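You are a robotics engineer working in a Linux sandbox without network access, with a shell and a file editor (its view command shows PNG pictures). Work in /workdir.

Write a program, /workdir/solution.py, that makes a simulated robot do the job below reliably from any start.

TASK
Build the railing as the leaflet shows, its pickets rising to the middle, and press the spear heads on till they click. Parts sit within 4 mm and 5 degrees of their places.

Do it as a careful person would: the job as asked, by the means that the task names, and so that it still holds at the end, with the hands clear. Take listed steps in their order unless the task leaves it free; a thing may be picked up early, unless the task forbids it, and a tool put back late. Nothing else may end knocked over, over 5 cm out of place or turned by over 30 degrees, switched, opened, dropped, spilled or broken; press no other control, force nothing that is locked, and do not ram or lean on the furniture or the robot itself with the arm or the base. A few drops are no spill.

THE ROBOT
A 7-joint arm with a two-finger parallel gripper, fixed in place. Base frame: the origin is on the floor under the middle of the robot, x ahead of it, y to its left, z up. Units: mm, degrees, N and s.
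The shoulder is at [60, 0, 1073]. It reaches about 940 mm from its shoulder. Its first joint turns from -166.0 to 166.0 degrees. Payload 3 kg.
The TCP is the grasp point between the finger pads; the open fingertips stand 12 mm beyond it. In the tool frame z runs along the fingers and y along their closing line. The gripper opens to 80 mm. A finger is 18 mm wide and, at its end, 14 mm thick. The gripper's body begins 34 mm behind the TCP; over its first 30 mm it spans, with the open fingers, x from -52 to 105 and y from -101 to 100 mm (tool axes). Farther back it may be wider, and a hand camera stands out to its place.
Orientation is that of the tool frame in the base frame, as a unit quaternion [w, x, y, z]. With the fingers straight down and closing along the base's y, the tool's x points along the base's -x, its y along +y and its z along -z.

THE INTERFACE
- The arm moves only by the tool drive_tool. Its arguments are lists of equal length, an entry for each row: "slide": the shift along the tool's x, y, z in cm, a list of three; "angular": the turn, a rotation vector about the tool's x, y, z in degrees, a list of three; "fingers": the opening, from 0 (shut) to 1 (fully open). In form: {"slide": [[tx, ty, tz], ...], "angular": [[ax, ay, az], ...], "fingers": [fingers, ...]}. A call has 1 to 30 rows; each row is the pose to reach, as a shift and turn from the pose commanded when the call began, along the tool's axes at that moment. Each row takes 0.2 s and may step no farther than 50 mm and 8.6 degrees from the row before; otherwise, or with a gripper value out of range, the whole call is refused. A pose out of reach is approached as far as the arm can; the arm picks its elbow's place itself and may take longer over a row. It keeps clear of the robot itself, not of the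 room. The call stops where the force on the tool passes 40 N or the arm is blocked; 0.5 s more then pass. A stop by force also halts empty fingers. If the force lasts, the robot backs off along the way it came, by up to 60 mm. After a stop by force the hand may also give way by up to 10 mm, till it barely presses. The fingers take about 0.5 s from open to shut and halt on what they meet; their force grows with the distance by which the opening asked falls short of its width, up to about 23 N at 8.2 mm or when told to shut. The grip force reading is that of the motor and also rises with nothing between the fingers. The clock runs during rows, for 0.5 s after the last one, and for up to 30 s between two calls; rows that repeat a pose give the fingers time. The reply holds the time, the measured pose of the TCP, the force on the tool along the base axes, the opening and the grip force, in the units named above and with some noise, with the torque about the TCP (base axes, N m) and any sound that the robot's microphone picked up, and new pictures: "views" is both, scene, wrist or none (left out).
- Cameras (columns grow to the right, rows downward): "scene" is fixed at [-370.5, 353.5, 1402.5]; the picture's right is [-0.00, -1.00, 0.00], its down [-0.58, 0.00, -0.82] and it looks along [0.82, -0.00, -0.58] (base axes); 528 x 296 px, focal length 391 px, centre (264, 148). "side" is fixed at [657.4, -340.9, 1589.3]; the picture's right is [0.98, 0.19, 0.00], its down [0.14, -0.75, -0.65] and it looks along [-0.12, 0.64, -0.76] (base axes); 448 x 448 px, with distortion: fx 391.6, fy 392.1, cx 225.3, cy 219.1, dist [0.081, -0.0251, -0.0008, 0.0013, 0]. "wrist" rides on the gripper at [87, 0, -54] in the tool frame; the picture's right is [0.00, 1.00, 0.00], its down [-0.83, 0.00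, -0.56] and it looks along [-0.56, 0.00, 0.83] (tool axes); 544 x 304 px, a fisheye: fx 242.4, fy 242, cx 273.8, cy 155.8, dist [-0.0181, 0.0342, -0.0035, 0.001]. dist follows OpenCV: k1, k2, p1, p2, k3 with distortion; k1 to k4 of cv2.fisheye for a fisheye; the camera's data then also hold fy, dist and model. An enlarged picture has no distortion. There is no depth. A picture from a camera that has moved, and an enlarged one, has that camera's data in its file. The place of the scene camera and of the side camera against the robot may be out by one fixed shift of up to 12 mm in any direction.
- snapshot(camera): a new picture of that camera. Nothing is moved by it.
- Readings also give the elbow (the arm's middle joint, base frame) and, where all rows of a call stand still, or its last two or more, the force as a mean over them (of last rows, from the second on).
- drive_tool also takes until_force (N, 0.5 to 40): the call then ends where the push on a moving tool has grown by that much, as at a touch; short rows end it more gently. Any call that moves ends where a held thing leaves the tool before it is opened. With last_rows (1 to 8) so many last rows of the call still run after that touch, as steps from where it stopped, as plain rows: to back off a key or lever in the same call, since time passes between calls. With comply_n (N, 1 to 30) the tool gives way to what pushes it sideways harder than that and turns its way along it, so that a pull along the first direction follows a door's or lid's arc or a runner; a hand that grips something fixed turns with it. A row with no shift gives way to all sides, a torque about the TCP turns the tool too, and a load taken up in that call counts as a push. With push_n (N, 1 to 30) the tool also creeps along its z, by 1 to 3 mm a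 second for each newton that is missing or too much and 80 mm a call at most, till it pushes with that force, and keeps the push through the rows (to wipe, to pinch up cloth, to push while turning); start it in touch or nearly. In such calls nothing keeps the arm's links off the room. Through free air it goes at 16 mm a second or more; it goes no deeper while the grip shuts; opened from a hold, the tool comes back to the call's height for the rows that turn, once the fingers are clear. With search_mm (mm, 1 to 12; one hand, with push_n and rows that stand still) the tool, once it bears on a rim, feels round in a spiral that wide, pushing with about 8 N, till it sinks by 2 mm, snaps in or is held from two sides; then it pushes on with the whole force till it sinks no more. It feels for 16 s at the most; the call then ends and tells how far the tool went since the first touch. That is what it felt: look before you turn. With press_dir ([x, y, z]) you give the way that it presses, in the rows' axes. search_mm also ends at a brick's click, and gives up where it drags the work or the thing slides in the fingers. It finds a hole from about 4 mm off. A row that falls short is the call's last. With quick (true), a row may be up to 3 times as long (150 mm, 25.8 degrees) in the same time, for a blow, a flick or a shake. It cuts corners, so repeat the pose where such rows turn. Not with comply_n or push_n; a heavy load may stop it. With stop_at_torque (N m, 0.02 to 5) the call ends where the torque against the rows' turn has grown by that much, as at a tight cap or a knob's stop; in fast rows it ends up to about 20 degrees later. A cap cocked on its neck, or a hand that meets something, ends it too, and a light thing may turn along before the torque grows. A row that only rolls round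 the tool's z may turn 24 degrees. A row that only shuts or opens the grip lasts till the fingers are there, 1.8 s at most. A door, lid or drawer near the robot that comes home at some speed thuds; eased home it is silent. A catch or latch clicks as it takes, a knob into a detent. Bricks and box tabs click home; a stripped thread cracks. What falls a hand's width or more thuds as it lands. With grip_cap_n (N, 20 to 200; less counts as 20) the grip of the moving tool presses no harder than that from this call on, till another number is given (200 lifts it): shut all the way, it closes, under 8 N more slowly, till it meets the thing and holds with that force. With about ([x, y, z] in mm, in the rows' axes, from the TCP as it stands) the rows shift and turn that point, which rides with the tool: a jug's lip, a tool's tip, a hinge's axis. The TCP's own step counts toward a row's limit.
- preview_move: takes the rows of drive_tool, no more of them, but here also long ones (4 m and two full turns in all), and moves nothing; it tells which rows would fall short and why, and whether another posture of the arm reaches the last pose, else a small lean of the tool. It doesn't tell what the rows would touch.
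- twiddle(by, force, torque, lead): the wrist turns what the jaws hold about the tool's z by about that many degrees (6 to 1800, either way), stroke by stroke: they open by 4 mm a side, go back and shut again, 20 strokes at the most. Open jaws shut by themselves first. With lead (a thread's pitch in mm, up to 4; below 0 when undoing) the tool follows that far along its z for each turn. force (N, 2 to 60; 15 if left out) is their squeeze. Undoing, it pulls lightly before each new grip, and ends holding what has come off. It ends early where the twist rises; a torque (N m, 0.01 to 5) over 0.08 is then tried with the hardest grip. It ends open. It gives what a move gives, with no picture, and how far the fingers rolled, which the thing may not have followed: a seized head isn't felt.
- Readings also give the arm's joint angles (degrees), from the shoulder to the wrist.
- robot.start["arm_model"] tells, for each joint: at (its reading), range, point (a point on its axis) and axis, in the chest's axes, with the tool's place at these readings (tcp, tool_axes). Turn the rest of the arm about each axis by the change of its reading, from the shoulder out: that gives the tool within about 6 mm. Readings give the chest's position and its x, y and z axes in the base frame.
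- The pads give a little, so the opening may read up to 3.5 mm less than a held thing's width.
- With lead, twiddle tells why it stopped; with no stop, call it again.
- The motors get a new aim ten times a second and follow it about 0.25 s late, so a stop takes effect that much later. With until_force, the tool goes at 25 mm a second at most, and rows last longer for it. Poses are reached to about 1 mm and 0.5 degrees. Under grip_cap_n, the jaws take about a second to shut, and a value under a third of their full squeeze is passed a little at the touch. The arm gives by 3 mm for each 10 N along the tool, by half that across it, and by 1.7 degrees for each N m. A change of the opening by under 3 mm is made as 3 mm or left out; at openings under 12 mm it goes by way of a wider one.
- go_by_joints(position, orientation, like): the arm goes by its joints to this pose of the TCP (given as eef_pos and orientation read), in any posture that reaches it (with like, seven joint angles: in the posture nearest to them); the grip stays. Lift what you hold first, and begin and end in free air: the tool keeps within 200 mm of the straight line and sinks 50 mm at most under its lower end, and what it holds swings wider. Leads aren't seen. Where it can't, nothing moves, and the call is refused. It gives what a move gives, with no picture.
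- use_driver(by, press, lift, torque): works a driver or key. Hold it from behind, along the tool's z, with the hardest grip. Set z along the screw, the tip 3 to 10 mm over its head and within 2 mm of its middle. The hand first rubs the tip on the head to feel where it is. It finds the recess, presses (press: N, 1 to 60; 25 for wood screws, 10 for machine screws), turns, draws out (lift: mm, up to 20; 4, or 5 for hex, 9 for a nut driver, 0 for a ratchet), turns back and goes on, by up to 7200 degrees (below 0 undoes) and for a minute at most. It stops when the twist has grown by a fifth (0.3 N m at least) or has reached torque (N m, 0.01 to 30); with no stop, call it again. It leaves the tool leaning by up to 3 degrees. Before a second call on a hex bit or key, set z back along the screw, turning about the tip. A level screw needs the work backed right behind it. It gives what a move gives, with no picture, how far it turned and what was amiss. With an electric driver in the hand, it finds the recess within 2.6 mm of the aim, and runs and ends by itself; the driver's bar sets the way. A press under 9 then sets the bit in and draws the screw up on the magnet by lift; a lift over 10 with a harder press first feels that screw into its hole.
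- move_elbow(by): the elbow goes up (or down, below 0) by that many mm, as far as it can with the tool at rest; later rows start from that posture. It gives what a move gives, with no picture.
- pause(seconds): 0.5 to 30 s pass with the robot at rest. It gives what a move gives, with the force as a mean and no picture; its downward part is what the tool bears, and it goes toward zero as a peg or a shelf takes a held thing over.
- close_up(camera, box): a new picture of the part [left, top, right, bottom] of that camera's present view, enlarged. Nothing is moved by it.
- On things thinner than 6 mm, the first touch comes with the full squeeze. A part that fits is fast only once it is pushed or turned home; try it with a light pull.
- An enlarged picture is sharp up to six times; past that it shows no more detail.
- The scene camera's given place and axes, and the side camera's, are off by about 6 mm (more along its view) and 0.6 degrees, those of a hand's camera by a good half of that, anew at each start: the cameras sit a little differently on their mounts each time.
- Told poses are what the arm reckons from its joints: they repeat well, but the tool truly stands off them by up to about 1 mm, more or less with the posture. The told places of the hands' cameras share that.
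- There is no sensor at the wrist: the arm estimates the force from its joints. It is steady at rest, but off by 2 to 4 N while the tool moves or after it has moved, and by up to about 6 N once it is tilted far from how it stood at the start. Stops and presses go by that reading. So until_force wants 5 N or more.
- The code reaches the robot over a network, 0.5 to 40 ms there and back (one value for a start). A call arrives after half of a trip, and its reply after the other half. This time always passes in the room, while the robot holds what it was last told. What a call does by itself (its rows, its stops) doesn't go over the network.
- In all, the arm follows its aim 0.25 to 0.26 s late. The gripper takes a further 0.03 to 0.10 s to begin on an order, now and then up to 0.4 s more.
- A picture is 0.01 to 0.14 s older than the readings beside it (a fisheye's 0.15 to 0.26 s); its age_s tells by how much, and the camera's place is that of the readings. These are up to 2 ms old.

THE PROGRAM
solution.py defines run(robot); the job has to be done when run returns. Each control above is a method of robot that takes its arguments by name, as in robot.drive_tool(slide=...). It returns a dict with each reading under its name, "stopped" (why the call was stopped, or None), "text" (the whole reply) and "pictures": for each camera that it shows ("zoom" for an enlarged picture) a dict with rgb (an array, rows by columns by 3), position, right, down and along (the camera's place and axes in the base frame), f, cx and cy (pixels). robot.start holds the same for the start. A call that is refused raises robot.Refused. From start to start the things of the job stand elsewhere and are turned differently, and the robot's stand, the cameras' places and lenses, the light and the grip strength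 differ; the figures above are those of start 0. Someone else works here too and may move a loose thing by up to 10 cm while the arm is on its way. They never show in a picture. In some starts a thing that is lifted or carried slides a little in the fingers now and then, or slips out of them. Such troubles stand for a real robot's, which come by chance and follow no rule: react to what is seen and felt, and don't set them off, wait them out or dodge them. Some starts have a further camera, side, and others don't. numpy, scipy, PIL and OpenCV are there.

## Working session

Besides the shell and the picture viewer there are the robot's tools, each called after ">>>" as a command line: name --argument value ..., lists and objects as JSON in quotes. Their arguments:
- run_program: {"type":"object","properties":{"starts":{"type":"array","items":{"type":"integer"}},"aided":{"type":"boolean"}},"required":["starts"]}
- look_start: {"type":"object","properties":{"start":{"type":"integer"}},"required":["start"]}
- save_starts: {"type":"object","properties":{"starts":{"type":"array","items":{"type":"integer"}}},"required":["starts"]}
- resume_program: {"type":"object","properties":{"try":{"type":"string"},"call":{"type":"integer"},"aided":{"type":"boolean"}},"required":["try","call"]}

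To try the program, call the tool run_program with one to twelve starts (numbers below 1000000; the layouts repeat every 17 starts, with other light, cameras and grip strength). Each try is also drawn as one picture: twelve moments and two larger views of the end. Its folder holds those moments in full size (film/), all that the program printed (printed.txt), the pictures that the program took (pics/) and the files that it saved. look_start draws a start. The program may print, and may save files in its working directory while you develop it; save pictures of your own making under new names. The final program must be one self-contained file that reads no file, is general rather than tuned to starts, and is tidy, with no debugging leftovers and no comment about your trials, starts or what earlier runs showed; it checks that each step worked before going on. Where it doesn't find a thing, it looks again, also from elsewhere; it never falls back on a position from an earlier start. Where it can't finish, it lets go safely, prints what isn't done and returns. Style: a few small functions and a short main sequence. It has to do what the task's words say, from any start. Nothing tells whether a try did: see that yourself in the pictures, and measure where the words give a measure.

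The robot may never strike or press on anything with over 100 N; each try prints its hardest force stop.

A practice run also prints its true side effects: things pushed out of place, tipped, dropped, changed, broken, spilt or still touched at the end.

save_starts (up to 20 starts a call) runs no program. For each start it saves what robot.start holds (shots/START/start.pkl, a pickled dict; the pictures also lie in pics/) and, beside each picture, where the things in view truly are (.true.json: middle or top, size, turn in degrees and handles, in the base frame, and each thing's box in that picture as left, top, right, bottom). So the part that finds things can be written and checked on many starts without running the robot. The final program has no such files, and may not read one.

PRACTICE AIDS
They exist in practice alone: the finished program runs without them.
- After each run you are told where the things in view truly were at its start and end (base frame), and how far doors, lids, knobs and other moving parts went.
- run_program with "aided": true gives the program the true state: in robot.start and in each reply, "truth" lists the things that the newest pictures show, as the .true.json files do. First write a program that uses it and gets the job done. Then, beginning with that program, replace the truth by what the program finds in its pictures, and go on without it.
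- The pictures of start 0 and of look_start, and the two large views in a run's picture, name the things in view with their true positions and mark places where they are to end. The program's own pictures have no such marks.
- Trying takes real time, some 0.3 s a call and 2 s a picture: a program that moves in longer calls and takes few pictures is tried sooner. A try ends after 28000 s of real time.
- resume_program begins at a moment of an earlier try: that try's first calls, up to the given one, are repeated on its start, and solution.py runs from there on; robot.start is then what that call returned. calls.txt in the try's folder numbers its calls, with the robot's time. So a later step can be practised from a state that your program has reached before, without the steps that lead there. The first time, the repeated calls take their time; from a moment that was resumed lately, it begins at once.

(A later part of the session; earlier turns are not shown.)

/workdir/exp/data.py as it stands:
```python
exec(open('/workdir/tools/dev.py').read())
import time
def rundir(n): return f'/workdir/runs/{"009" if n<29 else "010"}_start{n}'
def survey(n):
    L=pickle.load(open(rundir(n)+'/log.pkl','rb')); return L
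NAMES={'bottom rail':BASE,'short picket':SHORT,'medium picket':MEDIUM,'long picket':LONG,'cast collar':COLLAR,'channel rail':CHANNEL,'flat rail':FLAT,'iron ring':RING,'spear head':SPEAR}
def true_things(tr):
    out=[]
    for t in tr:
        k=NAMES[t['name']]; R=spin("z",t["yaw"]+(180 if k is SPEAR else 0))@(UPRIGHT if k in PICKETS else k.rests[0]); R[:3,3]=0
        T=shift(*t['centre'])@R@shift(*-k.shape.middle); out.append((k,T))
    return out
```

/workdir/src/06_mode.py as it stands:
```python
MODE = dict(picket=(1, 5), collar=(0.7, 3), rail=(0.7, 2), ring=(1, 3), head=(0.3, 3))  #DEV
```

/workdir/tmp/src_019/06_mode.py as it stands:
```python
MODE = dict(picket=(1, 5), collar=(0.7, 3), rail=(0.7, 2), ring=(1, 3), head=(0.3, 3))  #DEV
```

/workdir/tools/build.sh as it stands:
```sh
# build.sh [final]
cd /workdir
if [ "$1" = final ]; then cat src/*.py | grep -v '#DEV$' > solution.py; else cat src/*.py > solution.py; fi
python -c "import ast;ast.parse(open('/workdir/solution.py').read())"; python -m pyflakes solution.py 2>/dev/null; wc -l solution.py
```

```bash
cd /workdir; echo 'MODE = dict()  #DEV' > src/06_mode.py; bash tools/build.sh; export OMP_NUM_THREADS=1 OPENBLAS_NUM_THREADS=1; timeout 500 python exp/p1.py "[38,39,40,46]" 2>&1 | cut -c1-260; ls tmp/inv*.pkl | tr '\n' ' '
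```

```text
1724 solution.py
== layout 38
Traceback (most recent call last):
  File "/workdir/exp/p1.py", line 52, in <module>
    t0=time.time(); print('== layout',n); simulate(*scene(n),lambda *a:print(*a,flush=True)); print(round(time.time()-t0),'s')
                                                    ~~~~~^^^
  File "/workdir/exp/p1.py", line 6, in scene
    inv,*tb=pickle.load(open(f'/workdir/tmp/inv{n}.pkl','rb')); st=pickle.load(open(f'/workdir/shots/{n}/start.pkl','rb'))
                        ~~~~^^^^^^^^^^^^^^^^^^^^^^^^^^^^^^^^^
FileNotFoundError: [Errno 2] No such file or directory: '/workdir/tmp/inv38.pkl'
tmp/inv0.pkl tmp/inv1.pkl tmp/inv10.pkl tmp/inv11.pkl tmp/inv12.pkl tmp/inv13.pkl tmp/inv14.pkl tmp/inv15.pkl tmp/inv16.pkl tmp/inv2.pkl tmp/inv3.pkl tmp/inv4.pkl tmp/inv5.pkl tmp/inv6.pkl tmp/inv7.pkl tmp/inv8.pkl tmp/inv9.pkl 
```

```bash
cd /workdir; export OMP_NUM_THREADS=1 OPENBLAS_NUM_THREADS=1; (timeout 550 python exp/p1.py "[0,1,2,3,4,5,6,7,8]" > tmp/p1a.txt 2>&1 &  timeout 550 python exp/p1.py "[9,10,11,12,13,14,15,16]" > tmp/p1b.txt 2>&1; wait); cat tmp/p1a.txt tmp/p1b.txt | grep -E "==|FAIL|NOWAY|stage| s$|Error" | cut -c1-300
```

```text
== layout 0
128 s
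== layout 1
  stage collar t-35 c0.7 lo0 t-35 c0.3 lo0
117 s
== layout 2
131 s
== layout 3
  stage channel rail t-0 c1.2 lo0 t0 c1.1 lo0
  stage spear head t1 c1.0 lo0 t1 c1.0 lo0
137 s
== layout 4
  stage spear head t-19 c0.6 lo0 t-19 c0.2 lo0
== layout 9
118 s
== layout 10
  stage spear head t1 c1.1 lo0 t1 c0.9 lo0
122 s
== layout 11
127 s
== layout 12
  stage collar t-35 c1.1 lo0 t-35 c0.4 lo0
135 s
== layout 13
```

>>> run_program --starts '[89,90,91,97,78,79,81,82]' --aided true

```text
start 89: the program ran to its end; ended at 1107 s after 686 calls; force stops 0; side effects: none; picture: runs/020_start89/film.png
truly, at the start (base frame, mm): bottom rail middle [385.0, 489.0, 759.0], turned -41.0 degrees; short picket middle [166.0, 741.0, 830.0], turned -24.0 degrees; medium picket middle [281.0, 689.0, 840.0], turned -24.0 degrees; long picket middle [128.0, 758.0, 850.0], turned -24.0 degrees; medium picket middle [204.0, 723.0, 840.0], turned -24.0 degrees; short picket middle [243.0, 706.0, 830.0], turned -24.0 degrees; cast collar middle [125.0, 540.0, 765.0], turned 43.0 degrees; cast collar middle [178.0, 581.0, 765.0], turned 170.0 degrees; cast collar middle [422.0, 658.0, 765.0], turned -36.0 degrees; channel rail middle [287.0, 389.0, 759.0], turned -40.0 degrees; flat rail middle [251.0, 346.0, 756.0], turned -40.0 degrees; iron ring middle [584.0, 236.0, 774.0], turned -10.0 degrees; iron ring middle [594.0, 291.0, 774.0], turned -10.0 degrees; iron ring middle [667.0, 222.0, 774.0], turned -10.0 degrees; iron ring middle [677.0, 277.0, 774.0], turned -10.0 degrees; spear head middle [696.0, 98.0, 749.0], turned 48.0 degrees
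truly, at the end (base frame, mm): bottom rail middle [385.0, 489.0, 759.0], turned -41.0 degrees; short picket middle [482.0, 404.0, 837.0], turned -131.0 degrees; medium picket middle [337.0, 531.0, 847.0], turned 49.0 degrees; long picket middle [385.0, 489.0, 857.0], turned -41.0 degrees; medium picket middle [433.0, 447.0, 847.0], turned -41.0 degrees; short picket middle [289.0, 573.0, 837.0], turned -131.0 degrees; cast collar middle [289.0, 573.0, 803.0], turned -41.0 degrees; cast collar middle [385.0, 489.0, 803.0], turned 136.0 degrees; cast collar middle [482.0, 404.0, 803.0], turned -41.0 degrees; channel rail middle [385.0, 489.0, 833.0], turned 139.0 degrees; flat rail middle [385.0, 489.0, 887.0], turned -41.0 degrees; iron ring middle [361.0, 510.0, 859.0], turned 140.0 degrees; iron ring middle [457.0, 427.0, 859.0], turned 139.0 degrees; iron ring middle [313.0, 551.0, 859.0], turned 139.0 degrees; iron ring middle [409.0, 468.0, 859.0], turned 139.0 degrees; spear head middle [289.0, 573.0, 931.0], turned 139.0 degrees

start 90: the program ran to its end; ended at 924 s after 580 calls; force stops 0; side effects: none; picture: runs/020_start90/film.png
truly, at the start (base frame, mm): bottom rail middle [534.0, 480.0, 759.0], turned 150.0 degrees; short picket middle [292.0, 726.0, 830.0], turned -45.0 degrees; medium picket middle [381.0, 637.0, 840.0], turned -45.0 degrees; long picket middle [262.0, 756.0, 850.0], turned -45.0 degrees; medium picket middle [322.0, 696.0, 840.0], turned -45.0 degrees; short picket middle [351.0, 667.0, 830.0], turned -45.0 degrees; cast collar middle [250.0, 446.0, 765.0], turned 2.0 degrees; cast collar middle [267.0, 604.0, 765.0], turned -79.0 degrees; cast collar middle [583.0, 723.0, 765.0], turned -163.0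 degrees; channel rail middle [458.0, 344.0, 759.0], turned -42.0 degrees; flat rail middle [421.0, 302.0, 756.0], turned -42.0 degrees; iron ring middle [763.0, 262.0, 774.0], turned -78.0 degrees; iron ring middle [818.0, 274.0, 774.0], turned -78.0 degrees; iron ring middle [781.0, 180.0, 774.0], turned -78.0 degrees; iron ring middle [836.0, 192.0, 774.0], turned -78.0 degrees; spear head middle [590.0, 171.0, 749.0], turned 121.0 degrees
truly, at the end (base frame, mm): bottom rail middle [534.0, 480.0, 759.0], turned 150.0 degrees; short picket middle [423.0, 543.0, 837.0], turned 60.0 degrees; medium picket middle [590.0, 448.0, 847.0], turned 60.0 degrees; long picket middle [534.0, 480.0, 857.0], turned -120.0 degrees; medium picket middle [479.0, 512.0, 847.0], turned 60.0 degrees; short picket middle [645.0, 417.0, 837.0], turned -30.0 degrees; cast collar middle [423.0, 543.0, 803.0], turned -30.0 degrees; cast collar middle [534.0, 480.0, 803.0], turned -121.0 degrees; cast collar middle [645.0, 417.0, 803.0], turned 62.0 degrees; channel rail middle [534.0, 480.0, 833.0], turned 150.0 degrees; flat rail middle [534.0, 481.0, 887.0], turned -30.0 degrees; iron ring middle [561.0, 465.0, 859.0], turned -30.0 degrees; iron ring middle [452.0, 528.0, 859.0], turned -30.0 degrees; iron ring middle [619.0, 432.0, 859.0], turned -30.0 degrees; iron ring middle [506.0, 495.0, 859.0], turned -29.0 degrees; spear head middle [534.0, 480.0, 971.0], turned -120.0 degrees

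start 91: the program ran to its end; ended at 846 s after 540 calls; force stops 0; side effects: none; picture: runs/020_start91/film.png
truly, at the start (base frame, mm): bottom rail middle [466.0, 570.0, 759.0], turned 47.0 degrees; short picket middle [339.0, 789.0, 830.0], turned -68.0 degrees; medium picket middle [386.0, 672.0, 840.0], turned -68.0 degrees; long picket middle [324.0, 828.0, 850.0], turned -68.0 degrees; medium picket middle [355.0, 750.0, 840.0], turned -68.0 degrees; short picket middle [371.0, 711.0, 830.0], turned -68.0 degrees; cast collar middle [242.0, 669.0, 765.0], turned 129.0 degrees; cast collar middle [225.0, 490.0, 765.0], turned 4.0 degrees; cast collar middle [130.0, 515.0, 765.0], turned -95.0 degrees; channel rail middle [374.0, 352.0, 759.0], turned -51.0 degrees; flat rail middle [330.0, 317.0, 756.0], turned -51.0 degrees; iron ring middle [622.0, 198.0, 774.0], turned -55.0 degrees; iron ring middle [667.0, 230.0, 774.0], turned -55.0 degrees; iron ring middle [670.0, 129.0, 774.0], turned -55.0 degrees; iron ring middle [716.0, 161.0, 774.0], turned -55.0 degrees; spear head middle [653.0, 340.0, 749.0], turned 22.0 degrees
truly, at the end (base frame, mm): bottom rail middle [466.0, 570.0, 759.0], turned 47.0 degrees; short picket middle [379.0, 476.0, 837.0], turned -42.0 degrees; medium picket middle [509.0, 617.0, 847.0], turned -133.0 degrees; long picket middle [466.0, 570.0, 857.0], turned -133.0 degrees; medium picket middle [422.0, 524.0, 847.0], turned -133.0 degrees; short picket middle [553.0, 664.0, 837.0], turned -133.0 degrees; cast collar middle [553.0, 664.0, 803.0], turned 47.0 degrees; cast collar middle [378.0, 476.0, 803.0], turned 47.0 degrees; cast collar middle [466.0, 570.0, 803.0], turned 138.0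 degrees; channel rail middle [465.0, 571.0, 833.0], turned -133.0 degrees; flat rail middle [466.0, 571.0, 887.0], turned -133.0 degrees; iron ring middle [486.0, 593.0, 859.0], turned 47.0 degrees; iron ring middle [532.0, 641.0, 859.0], turned 47.0 degrees; iron ring middle [401.0, 501.0, 859.0], turned -133.0 degrees; iron ring middle [444.0, 547.0, 859.0], turned -133.0 degrees; spear head middle [466.0, 570.0, 971.0], turned -43.0 degrees

start 97: the program ran to its end; ended at 929 s after 594 calls; force stops 0; side effects: none; picture: runs/020_start97/film.png
truly, at the start (base frame, mm): bottom rail middle [527.0, 486.0, 759.0], turned -45.0 degrees; short picket middle [304.0, 731.0, 830.0], turned -61.0 degrees; medium picket middle [366.0, 621.0, 840.0], turned -61.0 degrees; long picket middle [283.0, 768.0, 850.0], turned -61.0 degrees; medium picket middle [325.0, 694.0, 840.0], turned -61.0 degrees; short picket middle [345.0, 658.0, 830.0], turned -61.0 degrees; cast collar middle [604.0, 697.0, 765.0], turned -51.0 degrees; cast collar middle [185.0, 538.0, 765.0], turned 117.0 degrees; cast collar middle [162.0, 627.0, 765.0], turned 160.0 degrees; channel rail middle [460.0, 340.0, 759.0], turned -25.0 degrees; flat rail middle [435.0, 290.0, 756.0], turned -25.0 degrees; iron ring middle [671.0, 331.0, 774.0], turned -49.0 degrees; iron ring middle [713.0, 368.0, 774.0], turned -49.0 degrees; iron ring middle [726.0, 268.0, 774.0], turned -49.0 degrees; iron ring middle [768.0, 305.0, 774.0], turned -49.0 degrees; spear head middle [641.0, 52.0, 749.0], turned 171.0 degrees
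truly, at the end (base frame, mm): bottom rail middle [527.0, 486.0, 759.0], turned -45.0 degrees; short picket middle [617.0, 395.0, 837.0], turned 45.0 degrees; medium picket middle [482.0, 532.0, 847.0], turned -46.0 degrees; long picket middle [527.0, 486.0, 857.0], turned -135.0 degrees; medium picket middle [572.0, 441.0, 847.0], turned -45.0 degrees; short picket middle [437.0, 577.0, 837.0], turned -45.0 degrees; cast collar middle [528.0, 486.0, 803.0], turned -45.0 degrees; cast collar middle [617.0, 395.0, 803.0], turned 45.0 degrees; cast collar middle [437.0, 578.0, 803.0], turned 135.0 degrees; channel rail middle [527.0, 486.0, 833.0], turned 135.0 degrees; flat rail middle [527.0, 486.0, 887.0], turned 135.0 degrees; iron ring middle [594.0, 417.0, 859.0], turned -44.0 degrees; iron ring middle [551.0, 463.0, 859.0], turned 135.0 degrees; iron ring middle [460.0, 554.0, 859.0], turned 136.0 degrees; iron ring middle [505.0, 509.0, 859.0], turned 133.0 degrees; spear head middle [617.0, 395.0, 931.0], turned -45.0 degrees

start 78: the program ran to its end; ended at 990 s after 622 calls; force stops 0; side effects: none; picture: runs/020_start78/film.png
truly, at the start (base frame, mm): bottom rail middle [731.0, 43.0, 759.0], turned 95.0 degrees; short picket middle [750.0, 420.0, 830.0], turned -77.0 degrees; medium picket middle [778.0, 297.0, 840.0], turned -77.0 degrees; long picket middle [740.0, 461.0, 850.0], turned -77.0 degrees; medium picket middle [759.0, 379.0, 840.0], turned -77.0 degrees; short picket middle [769.0, 338.0, 830.0], turned -77.0 degrees; cast collar middle [582.0, 558.0, 765.0], turned -80.0 degrees; cast collar middle [644.0, 332.0, 765.0], turned -103.0 degrees; cast collar middle [574.0, 467.0, 765.0], turned 149.0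 degrees; channel rail middle [532.0, 148.0, 759.0], turned -92.0 degrees; flat rail middle [476.0, 150.0, 756.0], turned -92.0 degrees; iron ring middle [689.0, -197.0, 774.0], turned -107.0 degrees; iron ring middle [743.0, -213.0, 774.0], turned -107.0 degrees; iron ring middle [665.0, -278.0, 774.0], turned -107.0 degrees; iron ring middle [719.0, -294.0, 774.0], turned -107.0 degrees; spear head middle [595.0, -4.0, 749.0], turned -30.0 degrees
truly, at the end (base frame, mm): bottom rail middle [731.0, 43.0, 759.0], turned 95.0 degrees; short picket middle [719.0, 171.0, 837.0], turned 5.0 degrees; medium picket middle [737.0, -21.0, 847.0], turned 5.0 degrees; long picket middle [731.0, 43.0, 857.0], turned 5.0 degrees; medium picket middle [725.0, 107.0, 847.0], turned -85.0 degrees; short picket middle [742.0, -85.0, 837.0], turned -85.0 degrees; cast collar middle [732.0, 43.0, 803.0], turned -86.0 degrees; cast collar middle [720.0, 170.0, 803.0], turned -175.0 degrees; cast collar middle [743.0, -85.0, 803.0], turned 95.0 degrees; channel rail middle [731.0, 43.0, 833.0], turned -85.0 degrees; flat rail middle [732.0, 42.0, 887.0], turned -85.0 degrees; iron ring middle [734.0, 12.0, 859.0], turned -86.0 degrees; iron ring middle [729.0, 75.0, 859.0], turned -84.0 degrees; iron ring middle [739.0, -54.0, 859.0], turned -85.0 degrees; iron ring middle [722.0, 138.0, 859.0], turned -84.0 degrees; spear head middle [736.0, -21.0, 951.0], turned -175.0 degrees

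start 79: the program ran to its end; ended at 1134 s after 692 calls; force stops 0; side effects: none; picture: runs/020_start79/film.png
truly, at the start (base frame, mm): bottom rail middle [558.0, 582.0, 759.0], turned -137.0 degrees; short picket middle [315.0, 710.0, 830.0], turned -58.0 degrees; medium picket middle [383.0, 603.0, 840.0], turned -58.0 degrees; long picket middle [293.0, 745.0, 850.0], turned -58.0 degrees; medium picket middle [338.0, 674.0, 840.0], turned -58.0 degrees; short picket middle [360.0, 639.0, 830.0], turned -58.0 degrees; cast collar middle [188.0, 626.0, 765.0], turned -72.0 degrees; cast collar middle [277.0, 546.0, 765.0], turned 16.0 degrees; cast collar middle [433.0, 744.0, 765.0], turned 77.0 degrees; channel rail middle [467.0, 374.0, 759.0], turned -47.0 degrees; flat rail middle [426.0, 336.0, 756.0], turned -47.0 degrees; iron ring middle [757.0, 307.0, 774.0], turned -45.0 degrees; iron ring middle [796.0, 346.0, 774.0], turned -45.0 degrees; iron ring middle [816.0, 247.0, 774.0], turned -45.0 degrees; iron ring middle [856.0, 287.0, 774.0], turned -45.0 degrees; spear head middle [623.0, 98.0, 749.0], turned 137.0 degrees
truly, at the end (base frame, mm): bottom rail middle [558.0, 582.0, 759.0], turned -137.0 degrees; short picket middle [465.0, 494.0, 837.0], turned -137.0 degrees; medium picket middle [605.0, 625.0, 847.0], turned -137.0 degrees; long picket middle [559.0, 581.0, 857.0], turned -47.0 degrees; medium picket middle [512.0, 538.0, 847.0], turned -137.0 degrees; short picket middle [652.0, 669.0, 837.0], turned -47.0 degrees; cast collar middle [652.0, 668.0, 803.0], turned -47.0 degrees; cast collar middle [558.0, 582.0, 803.0], turned -137.0 degrees; cast collar middle [466.0, 494.0, 803.0], turned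 133.0 degrees; channel rail middle [559.0, 582.0, 833.0], turned -137.0 degrees; flat rail middle [559.0, 582.0, 887.0], turned -137.0 degrees; iron ring middle [629.0, 646.0, 859.0], turned 42.0 degrees; iron ring middle [536.0, 561.0, 859.0], turned -137.0 degrees; iron ring middle [583.0, 604.0, 859.0], turned -137.0 degrees; iron ring middle [489.0, 515.0, 859.0], turned -136.0 degrees; spear head middle [652.0, 669.0, 931.0], turned -137.0 degrees

start 81: the program ran to its end; ended at 862 s after 535 calls; force stops 0; side effects: none; picture: runs/020_start81/film.png
truly, at the start (base frame, mm): bottom rail middle [531.0, 533.0, 759.0], turned -119.0 degrees; short picket middle [351.0, 757.0, 830.0], turned -77.0 degrees; medium picket middle [380.0, 634.0, 840.0], turned -77.0 degrees; long picket middle [342.0, 798.0, 850.0], turned -77.0 degrees; medium picket middle [361.0, 716.0, 840.0], turned -77.0 degrees; short picket middle [370.0, 675.0, 830.0], turned -77.0 degrees; cast collar middle [229.0, 658.0, 765.0], turned 131.0 degrees; cast collar middle [179.0, 712.0, 765.0], turned 97.0 degrees; cast collar middle [149.0, 483.0, 765.0], turned 141.0 degrees; channel rail middle [342.0, 328.0, 759.0], turned -44.0 degrees; flat rail middle [303.0, 288.0, 756.0], turned -44.0 degrees; iron ring middle [618.0, 181.0, 774.0], turned -45.0 degrees; iron ring middle [658.0, 221.0, 774.0], turned -45.0 degrees; iron ring middle [678.0, 122.0, 774.0], turned -45.0 degrees; iron ring middle [717.0, 162.0, 774.0], turned -45.0 degrees; spear head middle [540.0, 190.0, 749.0], turned 52.0 degrees
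truly, at the end (base frame, mm): bottom rail middle [531.0, 533.0, 759.0], turned -119.0 degrees; short picket middle [469.0, 421.0, 837.0], turned -119.0 degrees; medium picket middle [563.0, 589.0, 847.0], turned -119.0 degrees; long picket middle [531.0, 533.0, 857.0], turned -119.0 degrees; medium picket middle [500.0, 477.0, 847.0], turned -119.0 degrees; short picket middle [594.0, 645.0, 837.0], turned -119.0 degrees; cast collar middle [594.0, 644.0, 803.0], turned 61.0 degrees; cast collar middle [531.0, 533.0, 803.0], turned -29.0 degrees; cast collar middle [469.0, 421.0, 803.0], turned -29.0 degrees; channel rail middle [531.0, 533.0, 833.0], turned 61.0 degrees; flat rail middle [531.0, 533.0, 887.0], turned -119.0 degrees; iron ring middle [485.0, 450.0, 859.0], turned -119.0 degrees; iron ring middle [516.0, 507.0, 859.0], turned -119.0 degrees; iron ring middle [579.0, 618.0, 859.0], turned -119.0 degrees; iron ring middle [547.0, 563.0, 859.0], turned 61.0 degrees; spear head middle [594.0, 645.0, 931.0], turned -29.0 degrees

start 82: the program ran to its end; ended at 1183 s after 705 calls; force stops 0; side effects: none; picture: runs/020_start82/film.png
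truly, at the start (base frame, mm): bottom rail middle [436.0, 618.0, 759.0], turned 41.0 degrees; short picket middle [101.0, 638.0, 830.0], turned -58.0 degrees; medium picket middle [168.0, 531.0, 840.0], turned -58.0 degrees; long picket middle [79.0, 674.0, 850.0], turned -58.0 degrees; medium picket middle [124.0, 603.0, 840.0], turned -58.0 degrees; short picket middle [146.0, 567.0, 830.0], turned -58.0 degrees; cast collar middle [242.0, 740.0, 765.0], turned 111.0 degrees; cast collar middle [5.0, 554.0, 765.0], turned 55.0 degrees; cast collar middle [246.0, 815.0, 765.0], turned -141.0 degrees; channel rail middle [334.0, 413.0, 759.0], turned -37.0 degrees; flat rail middle [300.0, 369.0, 756.0], turned -37.0 degrees; iron ring middle [546.0, 249.0, 774.0], turned -62.0 degrees; iron ring middle [596.0, 275.0, 774.0], turned -62.0 degrees; iron ring middle [586.0, 175.0, 774.0], turned -62.0 degrees; iron ring middle [635.0, 201.0, 774.0], turned -62.0 degrees; spear head middle [544.0, 550.0, 749.0], turned -1.0 degrees
truly, at the end (base frame, mm): bottom rail middle [436.0, 618.0, 759.0], turned 41.0 degrees; short picket middle [340.0, 533.0, 837.0], turned 131.0 degrees; medium picket middle [389.0, 575.0, 847.0], turned -49.0 degrees; long picket middle [436.0, 618.0, 857.0], turned -139.0 degrees; medium picket middle [485.0, 660.0, 847.0], turned -139.0 degrees; short picket middle [533.0, 702.0, 837.0], turned -139.0 degrees; cast collar middle [436.0, 618.0, 803.0], turned 41.0 degrees; cast collar middle [533.0, 702.0, 803.0], turned -140.0 degrees; cast collar middle [340.0, 534.0, 803.0], turned 131.0 degrees; channel rail middle [436.0, 618.0, 833.0], turned 41.0 degrees; flat rail middle [436.0, 617.0, 887.0], turned -139.0 degrees; iron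 ring middle [364.0, 553.0, 859.0], turned -138.0 degrees; iron ring middle [412.0, 597.0, 859.0], turned -138.0 degrees; iron ring middle [460.0, 639.0, 859.0], turned 41.0 degrees; iron ring middle [509.0, 681.0, 859.0], turned 41.0 degrees; spear head middle [533.0, 702.0, 931.0], turned -139.0 degrees
```

```bash
cd /workdir; for s in 89 90 91 97 78 79 81 82; do echo "== $s: $(cat runs/020_start$s/printed.txt | tr '\n' ' ')"; grep -E "TROUBLE|PUT BACK|REFUSED|^end" runs/020_start$s/log.txt | cut -c1-140; echo "snaps: $(grep -c snap runs/020_start$s/log.txt)"; done; cat tools/digest.py | head -40
```

```text
== 89: 
TROUBLE a medium picket slipped out of the fingers
TROUBLE a spear head has shifted in the fingers
PUT BACK
end 1106.8 318.8
snaps: 5
== 90: 
TROUBLE a collar slipped out of the fingers
end 923.6 270.89
snaps: 5
== 91: 
end 846.3 224.75
snaps: 5
== 97: 
end 928.7 235.2
snaps: 5
== 78: 
TROUBLE a long picket slipped out of the fingers
end 989.9 272.82
snaps: 5
== 79: 
TROUBLE a short picket slipped out of the fingers
REFUSED [ 26.   54.5  -5.   68.9 -25.5  50.1 -95.8] [49.31 51.19 -0.14 45.35 -0.44 78.5   6.27]
REFUSED [ 34.3  62.4  -3.7  55.9 -36.3  59.7 -83.9] [49.98 28.16 -0.07 85.39 -1.39 56.54  7.56]
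REFUSED [ 38.   72.5 -20.   45.6 -35.9  57.6 -82.6] [ 50.6   17.67   0.01 104.44  -1.76  48.01   8.63]
TROUBLE a flat rail slipped out of the fingers
TROUBLE a spear head is held so that it cannot be put in its place
PUT BACK
end 1133.7 312.12
snaps: 5
== 81: 
end 862.0 224.63
snaps: 5
== 82: 
REFUSED [ 43.6  34.3  -3.1 106.5  31.2  45.2  62.4] [  56.75   44.43    0.98   50.24   -6.67   66.26 -162.22]
REFUSED [ 37.   40.2  16.6  78.9  -1.5  54.9 -42.8] [  56.75   44.43    0.98   50.24   -6.67   66.26 -162.22]
TROUBLE a spear head could not be reached by the fingers
TROUBLE a spear head could not be reached by the fingers
TROUBLE a spear head could not be reached by the fingers
TROUBLE a spear head could not be reached by the fingers
end 1183.2 330.27
snaps: 5
import sys,re
import numpy as np
def nums(s): return np.array([float(x) for x in re.findall(r'-?\d+\.?\d*(?:e-?\d+)?',s)])
for d in sys.argv[1:]:
    print('==',d); pic=0; lowers=0; fmax=0; cur=''
    for l in open(d+'/log.txt'):
        l=l.rstrip()
        if l.startswith('   pic'): pic=int(l.split()[1]); continue
        if l.startswith('transfer'): lowers=0; cur=l
        if l.startswith('   mv'):
            F=nums(l.split(' F ')[1].split(']')[0]); call=l.split()[1]
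            if 'snap' not in l and np.linalg.norm(F)>9: print(pic,'call',call,'force',F,cur[9:30])
            if 'heard' in l and 'snap' not in l: print(pic,'call',call,l[l.index('heard'):][:70],cur[9:30])
            if 'out of reach' in l: print(pic,'call',call,'out of reach',cur[9:30])
        elif l.startswith('  held'):
            v=nums(l.split('TRUE')[0])
            if v[0]<0.55 or np.linalg.norm(v[1:4])>2.5 or np.linalg.norm(v[4:])>2: print(pic,l[:120])
        elif l.startswith('  lower'):
            lowers+=1
            if lowers>1: print(pic,'call',call,'again',l)
        elif l.startswith('  sits'):
            v=nums(l.split('TRUE')[0])
            if v[0]<0.45 or np.linalg.norm(v[1:4])>3: print(pic,l[:120])
        elif l.startswith('  locate'):
            v=nums(l.split('TRUE')[0])
            if v[0]<0.55 or np.linalg.norm(v[1:4])>4: print(pic,l[:120])
        elif l.startswith('  base'):
            v=nums(l)
            if v[0]>0.4 and (np.linalg.norm(v[1:4])>1.5 or abs(v[6])>0.3): print(pic,l[:120])
        elif l.startswith('transfer'):
            if 'halt' in l: print(pic,l[:100])
        elif l.startswith(("TROUBLE","REFUSED","end","things","PUT","INJ","  found","  tips","  groove")) and not (l.startswith("  found") and pic<11): print(pic,'call',call,l[:140])
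```

```bash
cd /workdir; python tools/digest.py runs/020_start82 runs/020_start79 | grep -v groove | cut -c1-170
```

```text
== runs/020_start82
10 call 32 things {} z 739.59 cpu 68.38
10 transfer spear head grip 3 0.38 0.31 tops 65 65 halt [595.12  37.02 747.99]
36   held collar 0.61 [ 0.14 -0.41 -0.21 -1.83 -0.29 -5.72] TRUE [-1.1  1.6 -0.2] tilt 2
38   held collar 0.67 [-0.08  0.07  0.08  1.68  0.09  4.18] TRUE [-0.6  1.4 -0.9] tilt 1
42 call 213 heard: thud collar grip 4 0.26 1.
52   held channel rail 0.53 [-0.09 -0.02  0.12 -0.   -0.05  0.  ] TRUE [-1.   1.1 -1.1] tilt 0
80 transfer spear head grip 18 0.85 4.14 tops 65 65 halt [509.55 440.79 739.01]
84 call 431 REFUSED [ 43.6  34.3  -3.1 106.5  31.2  45.2  62.4] [  56.75   44.43    0.98   50.24   -6.67   66.26 -162.22]
84 call 433 REFUSED [ 37.   40.2  16.6  78.9  -1.5  54.9 -42.8] [  56.75   44.43    0.98   50.24   -6.67   66.26 -162.22]
92 call 485 TROUBLE a spear head could not be reached by the fingers
101   sits spear head 0.0 [ 1.25  1.91 -1.43  0.81  1.34  1.14]
101   sits spear head 0.0 [-0.44  1.28 -2.35  1.86 -0.11 -0.6 ]
101   sits spear head 0.0 [ 0.1  -1.05  1.21 -1.35 -1.06 -0.06]
101 call 512   found spear head 0.7 True [642.8  346.7  748.45] 88.99
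101 call 512 things {} z 739.19 cpu 239.59
110 call 575 TROUBLE a spear head could not be reached by the fingers
119   sits spear head 0.0 [-1.5  -1.13  1.26 -2.07  0.04 -0.72]
119 call 602   found spear head 0.69 True [642.89 346.46 748.45] 88.99
119 call 602 things {} z 739.19 cpu 277.1
120 call 610 TROUBLE a spear head could not be reached by the fingers
129   sits spear head 0.0 [ 0.33  0.19  2.4   0.44 -2.23 -1.67]
129 call 637   found spear head 0.69 True [642.85 346.6  748.66] 88.99
129 call 637 things {} z 739.19 cpu 308.16
130 call 645 TROUBLE a spear head could not be reached by the fingers
139   sits spear head 0.0 [ 0.79  1.36 -1.23 -0.2   1.16  0.74]
139 call 672   found spear head 0.71 True [642.59 346.59 748.49] 89.0
139 call 672 things {} z 739.19 cpu 323.07
145   sits ring 0.41 [ 0.36 -0.38  0.71  0.18 -0.07  0.12] TRUE [-0.9  1.2 -2.1] tilt 90
145 call 705 end 1183.2 330.27
== runs/020_start79
10 call 32 things {} z 740.34 cpu 56.23
11 call 42 TROUBLE a short picket slipped out of the fingers
20   sits short picket 0.03 [ 0.1  -0.72  0.5  -0.27  0.14 -0.04]
20   sits short picket 0.02 [ 1.94 -1.32 -0.16 -1.23 -1.06  0.02]
20 call 70 things {} z 740.34 cpu 107.71
22   base 0.85 [ 0.85  2.58 -0.07  0.    0.    0.2 ]
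23   base 0.85 [ 0.25  1.49 -0.17  0.    0.    0.03]
35   base 0.92 [-0.04 -1.31 -0.08  0.    0.   -0.57]
46 call 211 heard: thud collar grip 7 0.37 2.
51 call 237 heard: thud collar grip 4 0.18 2.
55   held collar 0.68 [-0.2   0.01 -0.26 -1.05 -0.26 -2.81] TRUE [-0.5 -0.4  0.2] tilt 0
55   base 0.88 [-1.66  0.56 -0.31 -0.    0.    0.21]
58   base 0.5 [ 1.07 -1.38  0.29 -0.   -0.   -0.12]
63   base 0.84 [-1.44  0.35 -0.4  -0.    0.   -0.  ]
69 call 331 REFUSED [ 26.   54.5  -5.   68.9 -25.5  50.1 -95.8] [49.31 51.19 -0.14 45.35 -0.44 78.5   6.27]
74 call 358 REFUSED [ 34.3  62.4  -3.7  55.9 -36.3  59.7 -83.9] [49.98 28.16 -0.07 85.39 -1.39 56.54  7.56]
79 call 385 REFUSED [ 38.   72.5 -20.   45.6 -35.9  57.6 -82.6] [ 50.6   17.67   0.01 104.44  -1.76  48.01   8.63]
84   sits ring 0.4 [-0.85 -0.91  0.52 -0.95 -0.85  0.01] TRUE [ 1.   0.6 -2.4] tilt 90
85 call 415 TROUBLE a flat rail slipped out of the fingers
94   base 0.82 [-1.45 -2.33  0.82 -0.    0.01 -0.01]
94   sits flat rail 0.35 [ 0.53  0.37  0.68  0.6   0.13 -0.08]
94 call 442   found flat rail 0.85 True [427.53 334.59 756.53] 0.26 TRUE [-0.5 -2.4  0.5] tilt 0
94 call 442 things {} z 739.44 cpu 250.39
99   base 0.73 [ 1.51 -1.65  0.39  0.   -0.   -0.05]
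99 transfer spear head grip 18 0.85 5.45 tops 65 65 halt [156.54 684.34 739.48]
106 transfer spear head grip 18 0.87 4.04 tops 65 65 halt [156.54 684.34 739.47]
123   held spear head 0.92 [ 0.13  0.01  0.66  0.02  4.57 -0.04]
123 call 620 TROUBLE a spear head is held so that it cannot be put in its place
123 call 620 PUT BACK
132   base 0.82 [-0.58 -2.14  0.52 -0.    0.01 -0.  ]
132 call 658 things {} z 739.58 cpu 304.35
134   held spear head 0.93 [-1.56 -0.03  0.58  0.03  3.31 -0.08]
137   base 0.83 [-2.32  0.45 -0.42 -0.    0.01  0.07]
138   sits medium picket 0.91 [-3.07  1.2   0.02  0.16  0.41 -0.3 ] TRUE [-1.9 -1.5 -0.5] tilt 0
138   sits collar 0.71 [-3.   -0.02 -0.28  0.15 -0.01 -0.07] TRUE [-2.5 -2.3 -0.8] tilt 0
138   sits collar 0.68 [-2.39  0.55 -1.83  0.07  0.36  0.01] TRUE [-1.4 -0.7 -2.4] tilt 0
138   sits spear head 0.81 [-2.02  0.5  -2.52  0.32  0.15 -1.15] TRUE [-0.9 -1.6 -2. ] tilt 0
138 call 692 end 1133.7 312.12
```

```bash
cd /workdir; python tools/digest.py runs/020_start89 runs/020_start90 runs/020_start78 runs/020_start91 runs/020_start97 runs/020_start81 | grep -v groove | cut -c1-170
```

```text
== runs/020_start89
10 call 32 things {} z 738.48 cpu 73.68
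10 transfer spear head grip 12 0.51 0.17 tops 65 65 halt [575.   124.34 746.88]
15   base 0.76 [-1.05  1.16 -0.2  -0.    0.    0.03]
27   base 0.77 [ 0.64  1.38 -0.   -0.    0.   -0.03]
30 call 158 TROUBLE a medium picket slipped out of the fingers
39   sits medium picket 0.03 [-0.32 -3.31  0.49 -1.07  0.4   0.14]
39 call 186 things {} z 738.16 cpu 147.87
46   held collar 0.69 [ 1.05  0.07 -0.83  0.18 -0.17  9.  ] TRUE [ 0.3 -1.6 -2.4] tilt 0
52   held collar 0.77 [ 0.01  0.08 -4.43  0.23 -2.67  9.  ] TRUE [ 0.5 -1.6 -2.4] tilt 3
58   held collar 0.74 [ 0.71  0.03 -2.62 -0.07 -0.15 -6.  ] TRUE [ 0.1 -2.2 -2. ] tilt 0
63   locate channel rail 0.54 [-0.64 -0.36 -0.02 -0.    0.   -0.25] TRUE [-0.9 -1.4 -1.5] tilt 0
64   held channel rail 0.53 [-0.6   0.13 -0.48 -0.   -0.23  0.  ] TRUE [ 0.4 -0.9 -2.5] tilt 0
65   held channel rail 0.51 [-0.04  0.03  0.08 -0.    0.08  0.  ] TRUE [ 0.8 -1.3 -2.8] tilt 0
66   sits channel rail 0.43 [-0.4   0.2  -0.1   0.   -0.35 -0.19] TRUE [ 0.1 -2.  -2. ] tilt 0
74   held ring 0.9 [-2.43  0.11  1.92 -0.01 -0.    0.01] TRUE [ 2.1 -2.6 -0.2] tilt 90
84   held ring 0.91 [-2.75 -0.04  1.34  0.02 -0.   -0.01] TRUE [ 1.1 -2.4 -0.8] tilt 91
93   base 0.93 [ 2.05 -0.21  0.19 -0.   -0.    0.02]
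95   held spear head 0.32 [ 0.17  0.03 -2.07 -0.   -0.85  0.01] TRUE [-20.   16.6   8. ] tilt 43
95 call 471 TROUBLE a spear head has shifted in the fingers
95 call 471 PUT BACK
104 call 508 things {} z 738.2 cpu 275.14
105   locate spear head 0.87 [-0.   -1.87  3.75  0.    0.    0.  ] TRUE [-1.4 -2.4 -1.5] tilt 89
109   base 0.77 [-2.52 -0.04  0.44 -0.    0.   -0.05]
109   sits spear head 0.96 [ 3.31 -0.04  2.62 -0.13 -0.65  0.08] TRUE [ 0.6 -1.5  2.1] tilt 0
113   held spear head 0.89 [ 0.52 -0.05  0.27  0.01  3.86 -0.  ] TRUE [ 49.9 -43.8  49.5] tilt 0
114 transfer spear head grip 11 0.17 3.26 tops 65 65 halt [592.68 106.66 746.65]
116   held spear head 0.48 [ 0.34  0.12 -0.43 -0.02 -0.42  0.02]
117   held spear head 0.49 [-0.38  0.03  0.17 -0.01 -0.03  0.02]
125   base 0.86 [ 2.33  0.2   0.57 -0.   -0.    0.07]
125 transfer spear head grip 35 1.52 4.3 tops 65 65 halt [628.03  65.66 746.69]
133   base 0.76 [ 2.16 -0.98  0.24  0.   -0.   -0.22]
134   sits ring 0.43 [-0.42  0.08 -0.8   1.09 -0.32  0.01] TRUE [ 0.4 -2.3 -2.3] tilt 90
134 call 686 end 1106.8 318.8
== runs/020_start90
10 call 32 things {} z 738.61 cpu 58.6
10 transfer collar grip 42 1.63 0.93 tops 65 65 halt [138.83 633.26 763.61]
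37   held collar 0.8 [-0.02 -0.    0.02 -0.04 -0.03  3.  ] TRUE [ 0.6 -0.4 -2.8] tilt 0
39 call 205 TROUBLE a collar slipped out of the fingers
48   sits collar 0.0 [-3.01 -0.24  1.2  -0.3   2.83 -0.12]
48   sits collar 0.0 [-1.17  0.39 -1.16  3.56  1.97 -0.03]
48 call 234   found collar 0.87 True [266.25 598.61 763.66] 0.26 TRUE [ 0.3 -2.4 -1.3] tilt 0
48 call 234 things {} z 738.06 cpu 164.08
51   held collar 0.77 [ 0.02 -0.01 -0.75  0.02 -0.07 -3.01] TRUE [ 0.2 -0.6 -2.5] tilt 1
51 call 256 heard: thud collar grip 55 0.19 1
79   held ring 0.97 [-1.39  0.19 -2.94 -0.06 -0.    0.04] TRUE [ 0.9 -1.6 -0.1] tilt 90
83   sits ring 0.74 [ 0.98  1.77 -2.26  2.2   0.93 -0.08] TRUE [ 0.  -2.2 -1.1] tilt 90
106   base 0.93 [-1.51  0.54  0.26  0.    0.    0.02]
109   base 0.89 [ 1.44 -0.58  0.25  0.   -0.   -0.08]
110 call 580 end 923.6 270.89
== runs/020_start78
10 call 32 things {} z 739.34 cpu 56.65
10 transfer spear head grip 31 1.17 0.94 tops 65 65 halt [ 550.18 -478.23  747.74]
15   base 0.79 [ 0.84  1.29  0.12 -0.    0.   -0.01]
23   held medium picket 0.94 [-1.34  0.03  2.84  0.04 -0.1  -0.  ] TRUE [-0.2  0.7  0.5] tilt 0
23   base 0.9 [-0.43  0.91  0.02 -0.    0.    0.42]
30 call 153 TROUBLE a long picket slipped out of the fingers
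39   base 0.87 [-0.92 -1.42 -0.22 -0.    0.01 -0.07]
39   sits long picket 0.01 [ 0.27 -0.25  0.21 -0.38 -0.18 -0.25]
39 call 181 things {} z 739.8 cpu 128.44
41   held long picket 0.99 [-0.11  0.03  3.    0.03 -0.74 -0.01] TRUE [-0.1  1.4  0.6] tilt 0
43 call 202 again   lower long picket low 0.0 rise 26
44 call 207 again   lower long picket low 0.0 rise 26
45 call 212 again   lower long picket low 0.0 rise 26
53   held collar 0.74 [ 0.47  0.08  1.03  0.12 -0.85  6.  ] TRUE [0.2 0.5 0.5] tilt 1
55   held collar 0.75 [ 0.1  -0.06 -0.08  0.09 -0.09  3.  ] TRUE [-0.2  1.4  1.3] tilt 1
58   held collar 0.79 [ 0.57  0.17  1.29  0.03 -0.46  9.  ] TRUE [-0.5  1.1  1.3] tilt 0
60 call 296 heard: thud collar grip 89 0.25 1
67   base 0.79 [ 1.27 -1.13  0.48 -0.    0.   -0.04]
69   held ring 0.94 [ 1.53  0.05  3.33 -0.03 -0.    0.01] TRUE [ 0.2 -0.8  2.4] tilt 91
74   held ring 0.94 [-1.24  0.17  3.03 -0.06 -0.    0.04] TRUE [-0.1 -1.1  2.5] tilt 91
99   base 0.99 [-1.56 -0.54  0.28 -0.    0.   -0.03]
109 transfer spear head grip 32 1.24 4.14 tops 65 65 halt [ 550.18 -170.24  748.14]
110   locate spear head 0.95 [-0.12  4.65  3.93  3.08  0.01 -0.06]
110 transfer spear head grip 32 1.22 4.14 tops 65 65 halt [ 550.18 -170.24  748.14]
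119 call 622 end 989.9 272.82
== runs/020_start91
10 call 32 things {} z 739.98 cpu 57.02
34   held collar 0.71 [  0.49  -0.19  -0.63  -4.17  -0.9  -11.25] TRUE [0.6 0.4 0.4] tilt 1
36   held collar 0.71 [-0.17  0.03  0.12  2.17  0.07  5.6 ] TRUE [ 0.7  0.3 -0.3] tilt 0
40 call 196 heard: thud collar grip 4 0.21 1.
43   held collar 0.85 [ 0.06  0.01 -0.13  0.11  0.36 -4.51] TRUE [ 0.8 -0.4 -0.1] tilt 0
48   locate channel rail 0.53 [-2.88 -0.48 -0.07 -0.    0.    0.14] TRUE [ 2.  -2.  -0.2] tilt 0
50 call 247 heard: thud channel rail grip 0 0
54   held ring 0.96 [-2.42 -0.    2.45  0.    0.   -0.  ] TRUE [2.  0.5 1.6] tilt 90
78 transfer spear head grip 18 0.87 4.01 tops 65 65 halt [163.92 550.07 739.34]
103 call 540 end 846.3 224.75
== runs/020_start97
10 call 32 things {} z 739.07 cpu 63.61
10 transfer collar grip 24 1.13 0.39 tops 65 65 halt [ 52.07 723.88 764.07]
12   held collar 0.85 [ 1.33 -0.09  0.53  4.22 -1.13 -6.21] TRUE [ 0.7 -0.5 -0.5] tilt 1
38   held collar 0.77 [ 0.47  0.22 -0.6   0.03 -0.23  9.  ] TRUE [ 1.3  0.2 -0.6] tilt 0
48 call 249 heard: thud collar grip 4 0.26 1.
83   base 0.98 [-1.84  0.03  0.26  0.    0.    0.02]
93 transfer spear head grip 11 0.1 3.21 tops 65 65 halt [614.93 161.02 747.26]
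95   held spear head 0.54 [-0.58  0.01  0.55 -0.01 -0.77  0.01]
96   held spear head 0.54 [-0.18  0.03  0.09 -0.01 -0.07  0.01]
100 transfer spear head grip 32 1.26 4.15 tops 65 65 halt [614.93 161.02 747.26]
109 call 594 end 928.7 235.2
== runs/020_start81
10 call 32 things {} z 739.59 cpu 58.42
31   base 0.88 [ 1.25  1.12  0.54 -0.   -0.01  0.11]
34   held collar 0.68 [ 0.44  0.28 -0.78  0.92 -0.26  2.86] TRUE [ 0.6 -0.8 -0.6] tilt 0
39 call 191 heard: thud collar grip 4 0.19 1.
48 call 240 heard: thud channel rail grip 0 0
50   base 0.86 [ 1.44  0.86  0.45 -0.   -0.    0.07]
62   base 0.86 [ 0.69 -1.38 -0.04 -0.    0.   -0.22]
76   base 0.92 [-2.05 -0.91 -0.11 -0.    0.    0.03]
76 transfer spear head grip 18 0.94 4.15 tops 65 65 halt [155.87 549.71 738.75]
85   held spear head 0.9 [ 1.83  0.1  -0.17 -0.01  2.78  0.03] TRUE [-31.4 -56.9  82.9] tilt 1
100   base 0.8 [ 1.93 -0.03  0.26 -0.   -0.    0.05]
101   base 0.8 [ 1.68  0.56  0.5  -0.   -0.01  0.08]
101 call 535 end 862.0 224.63
```

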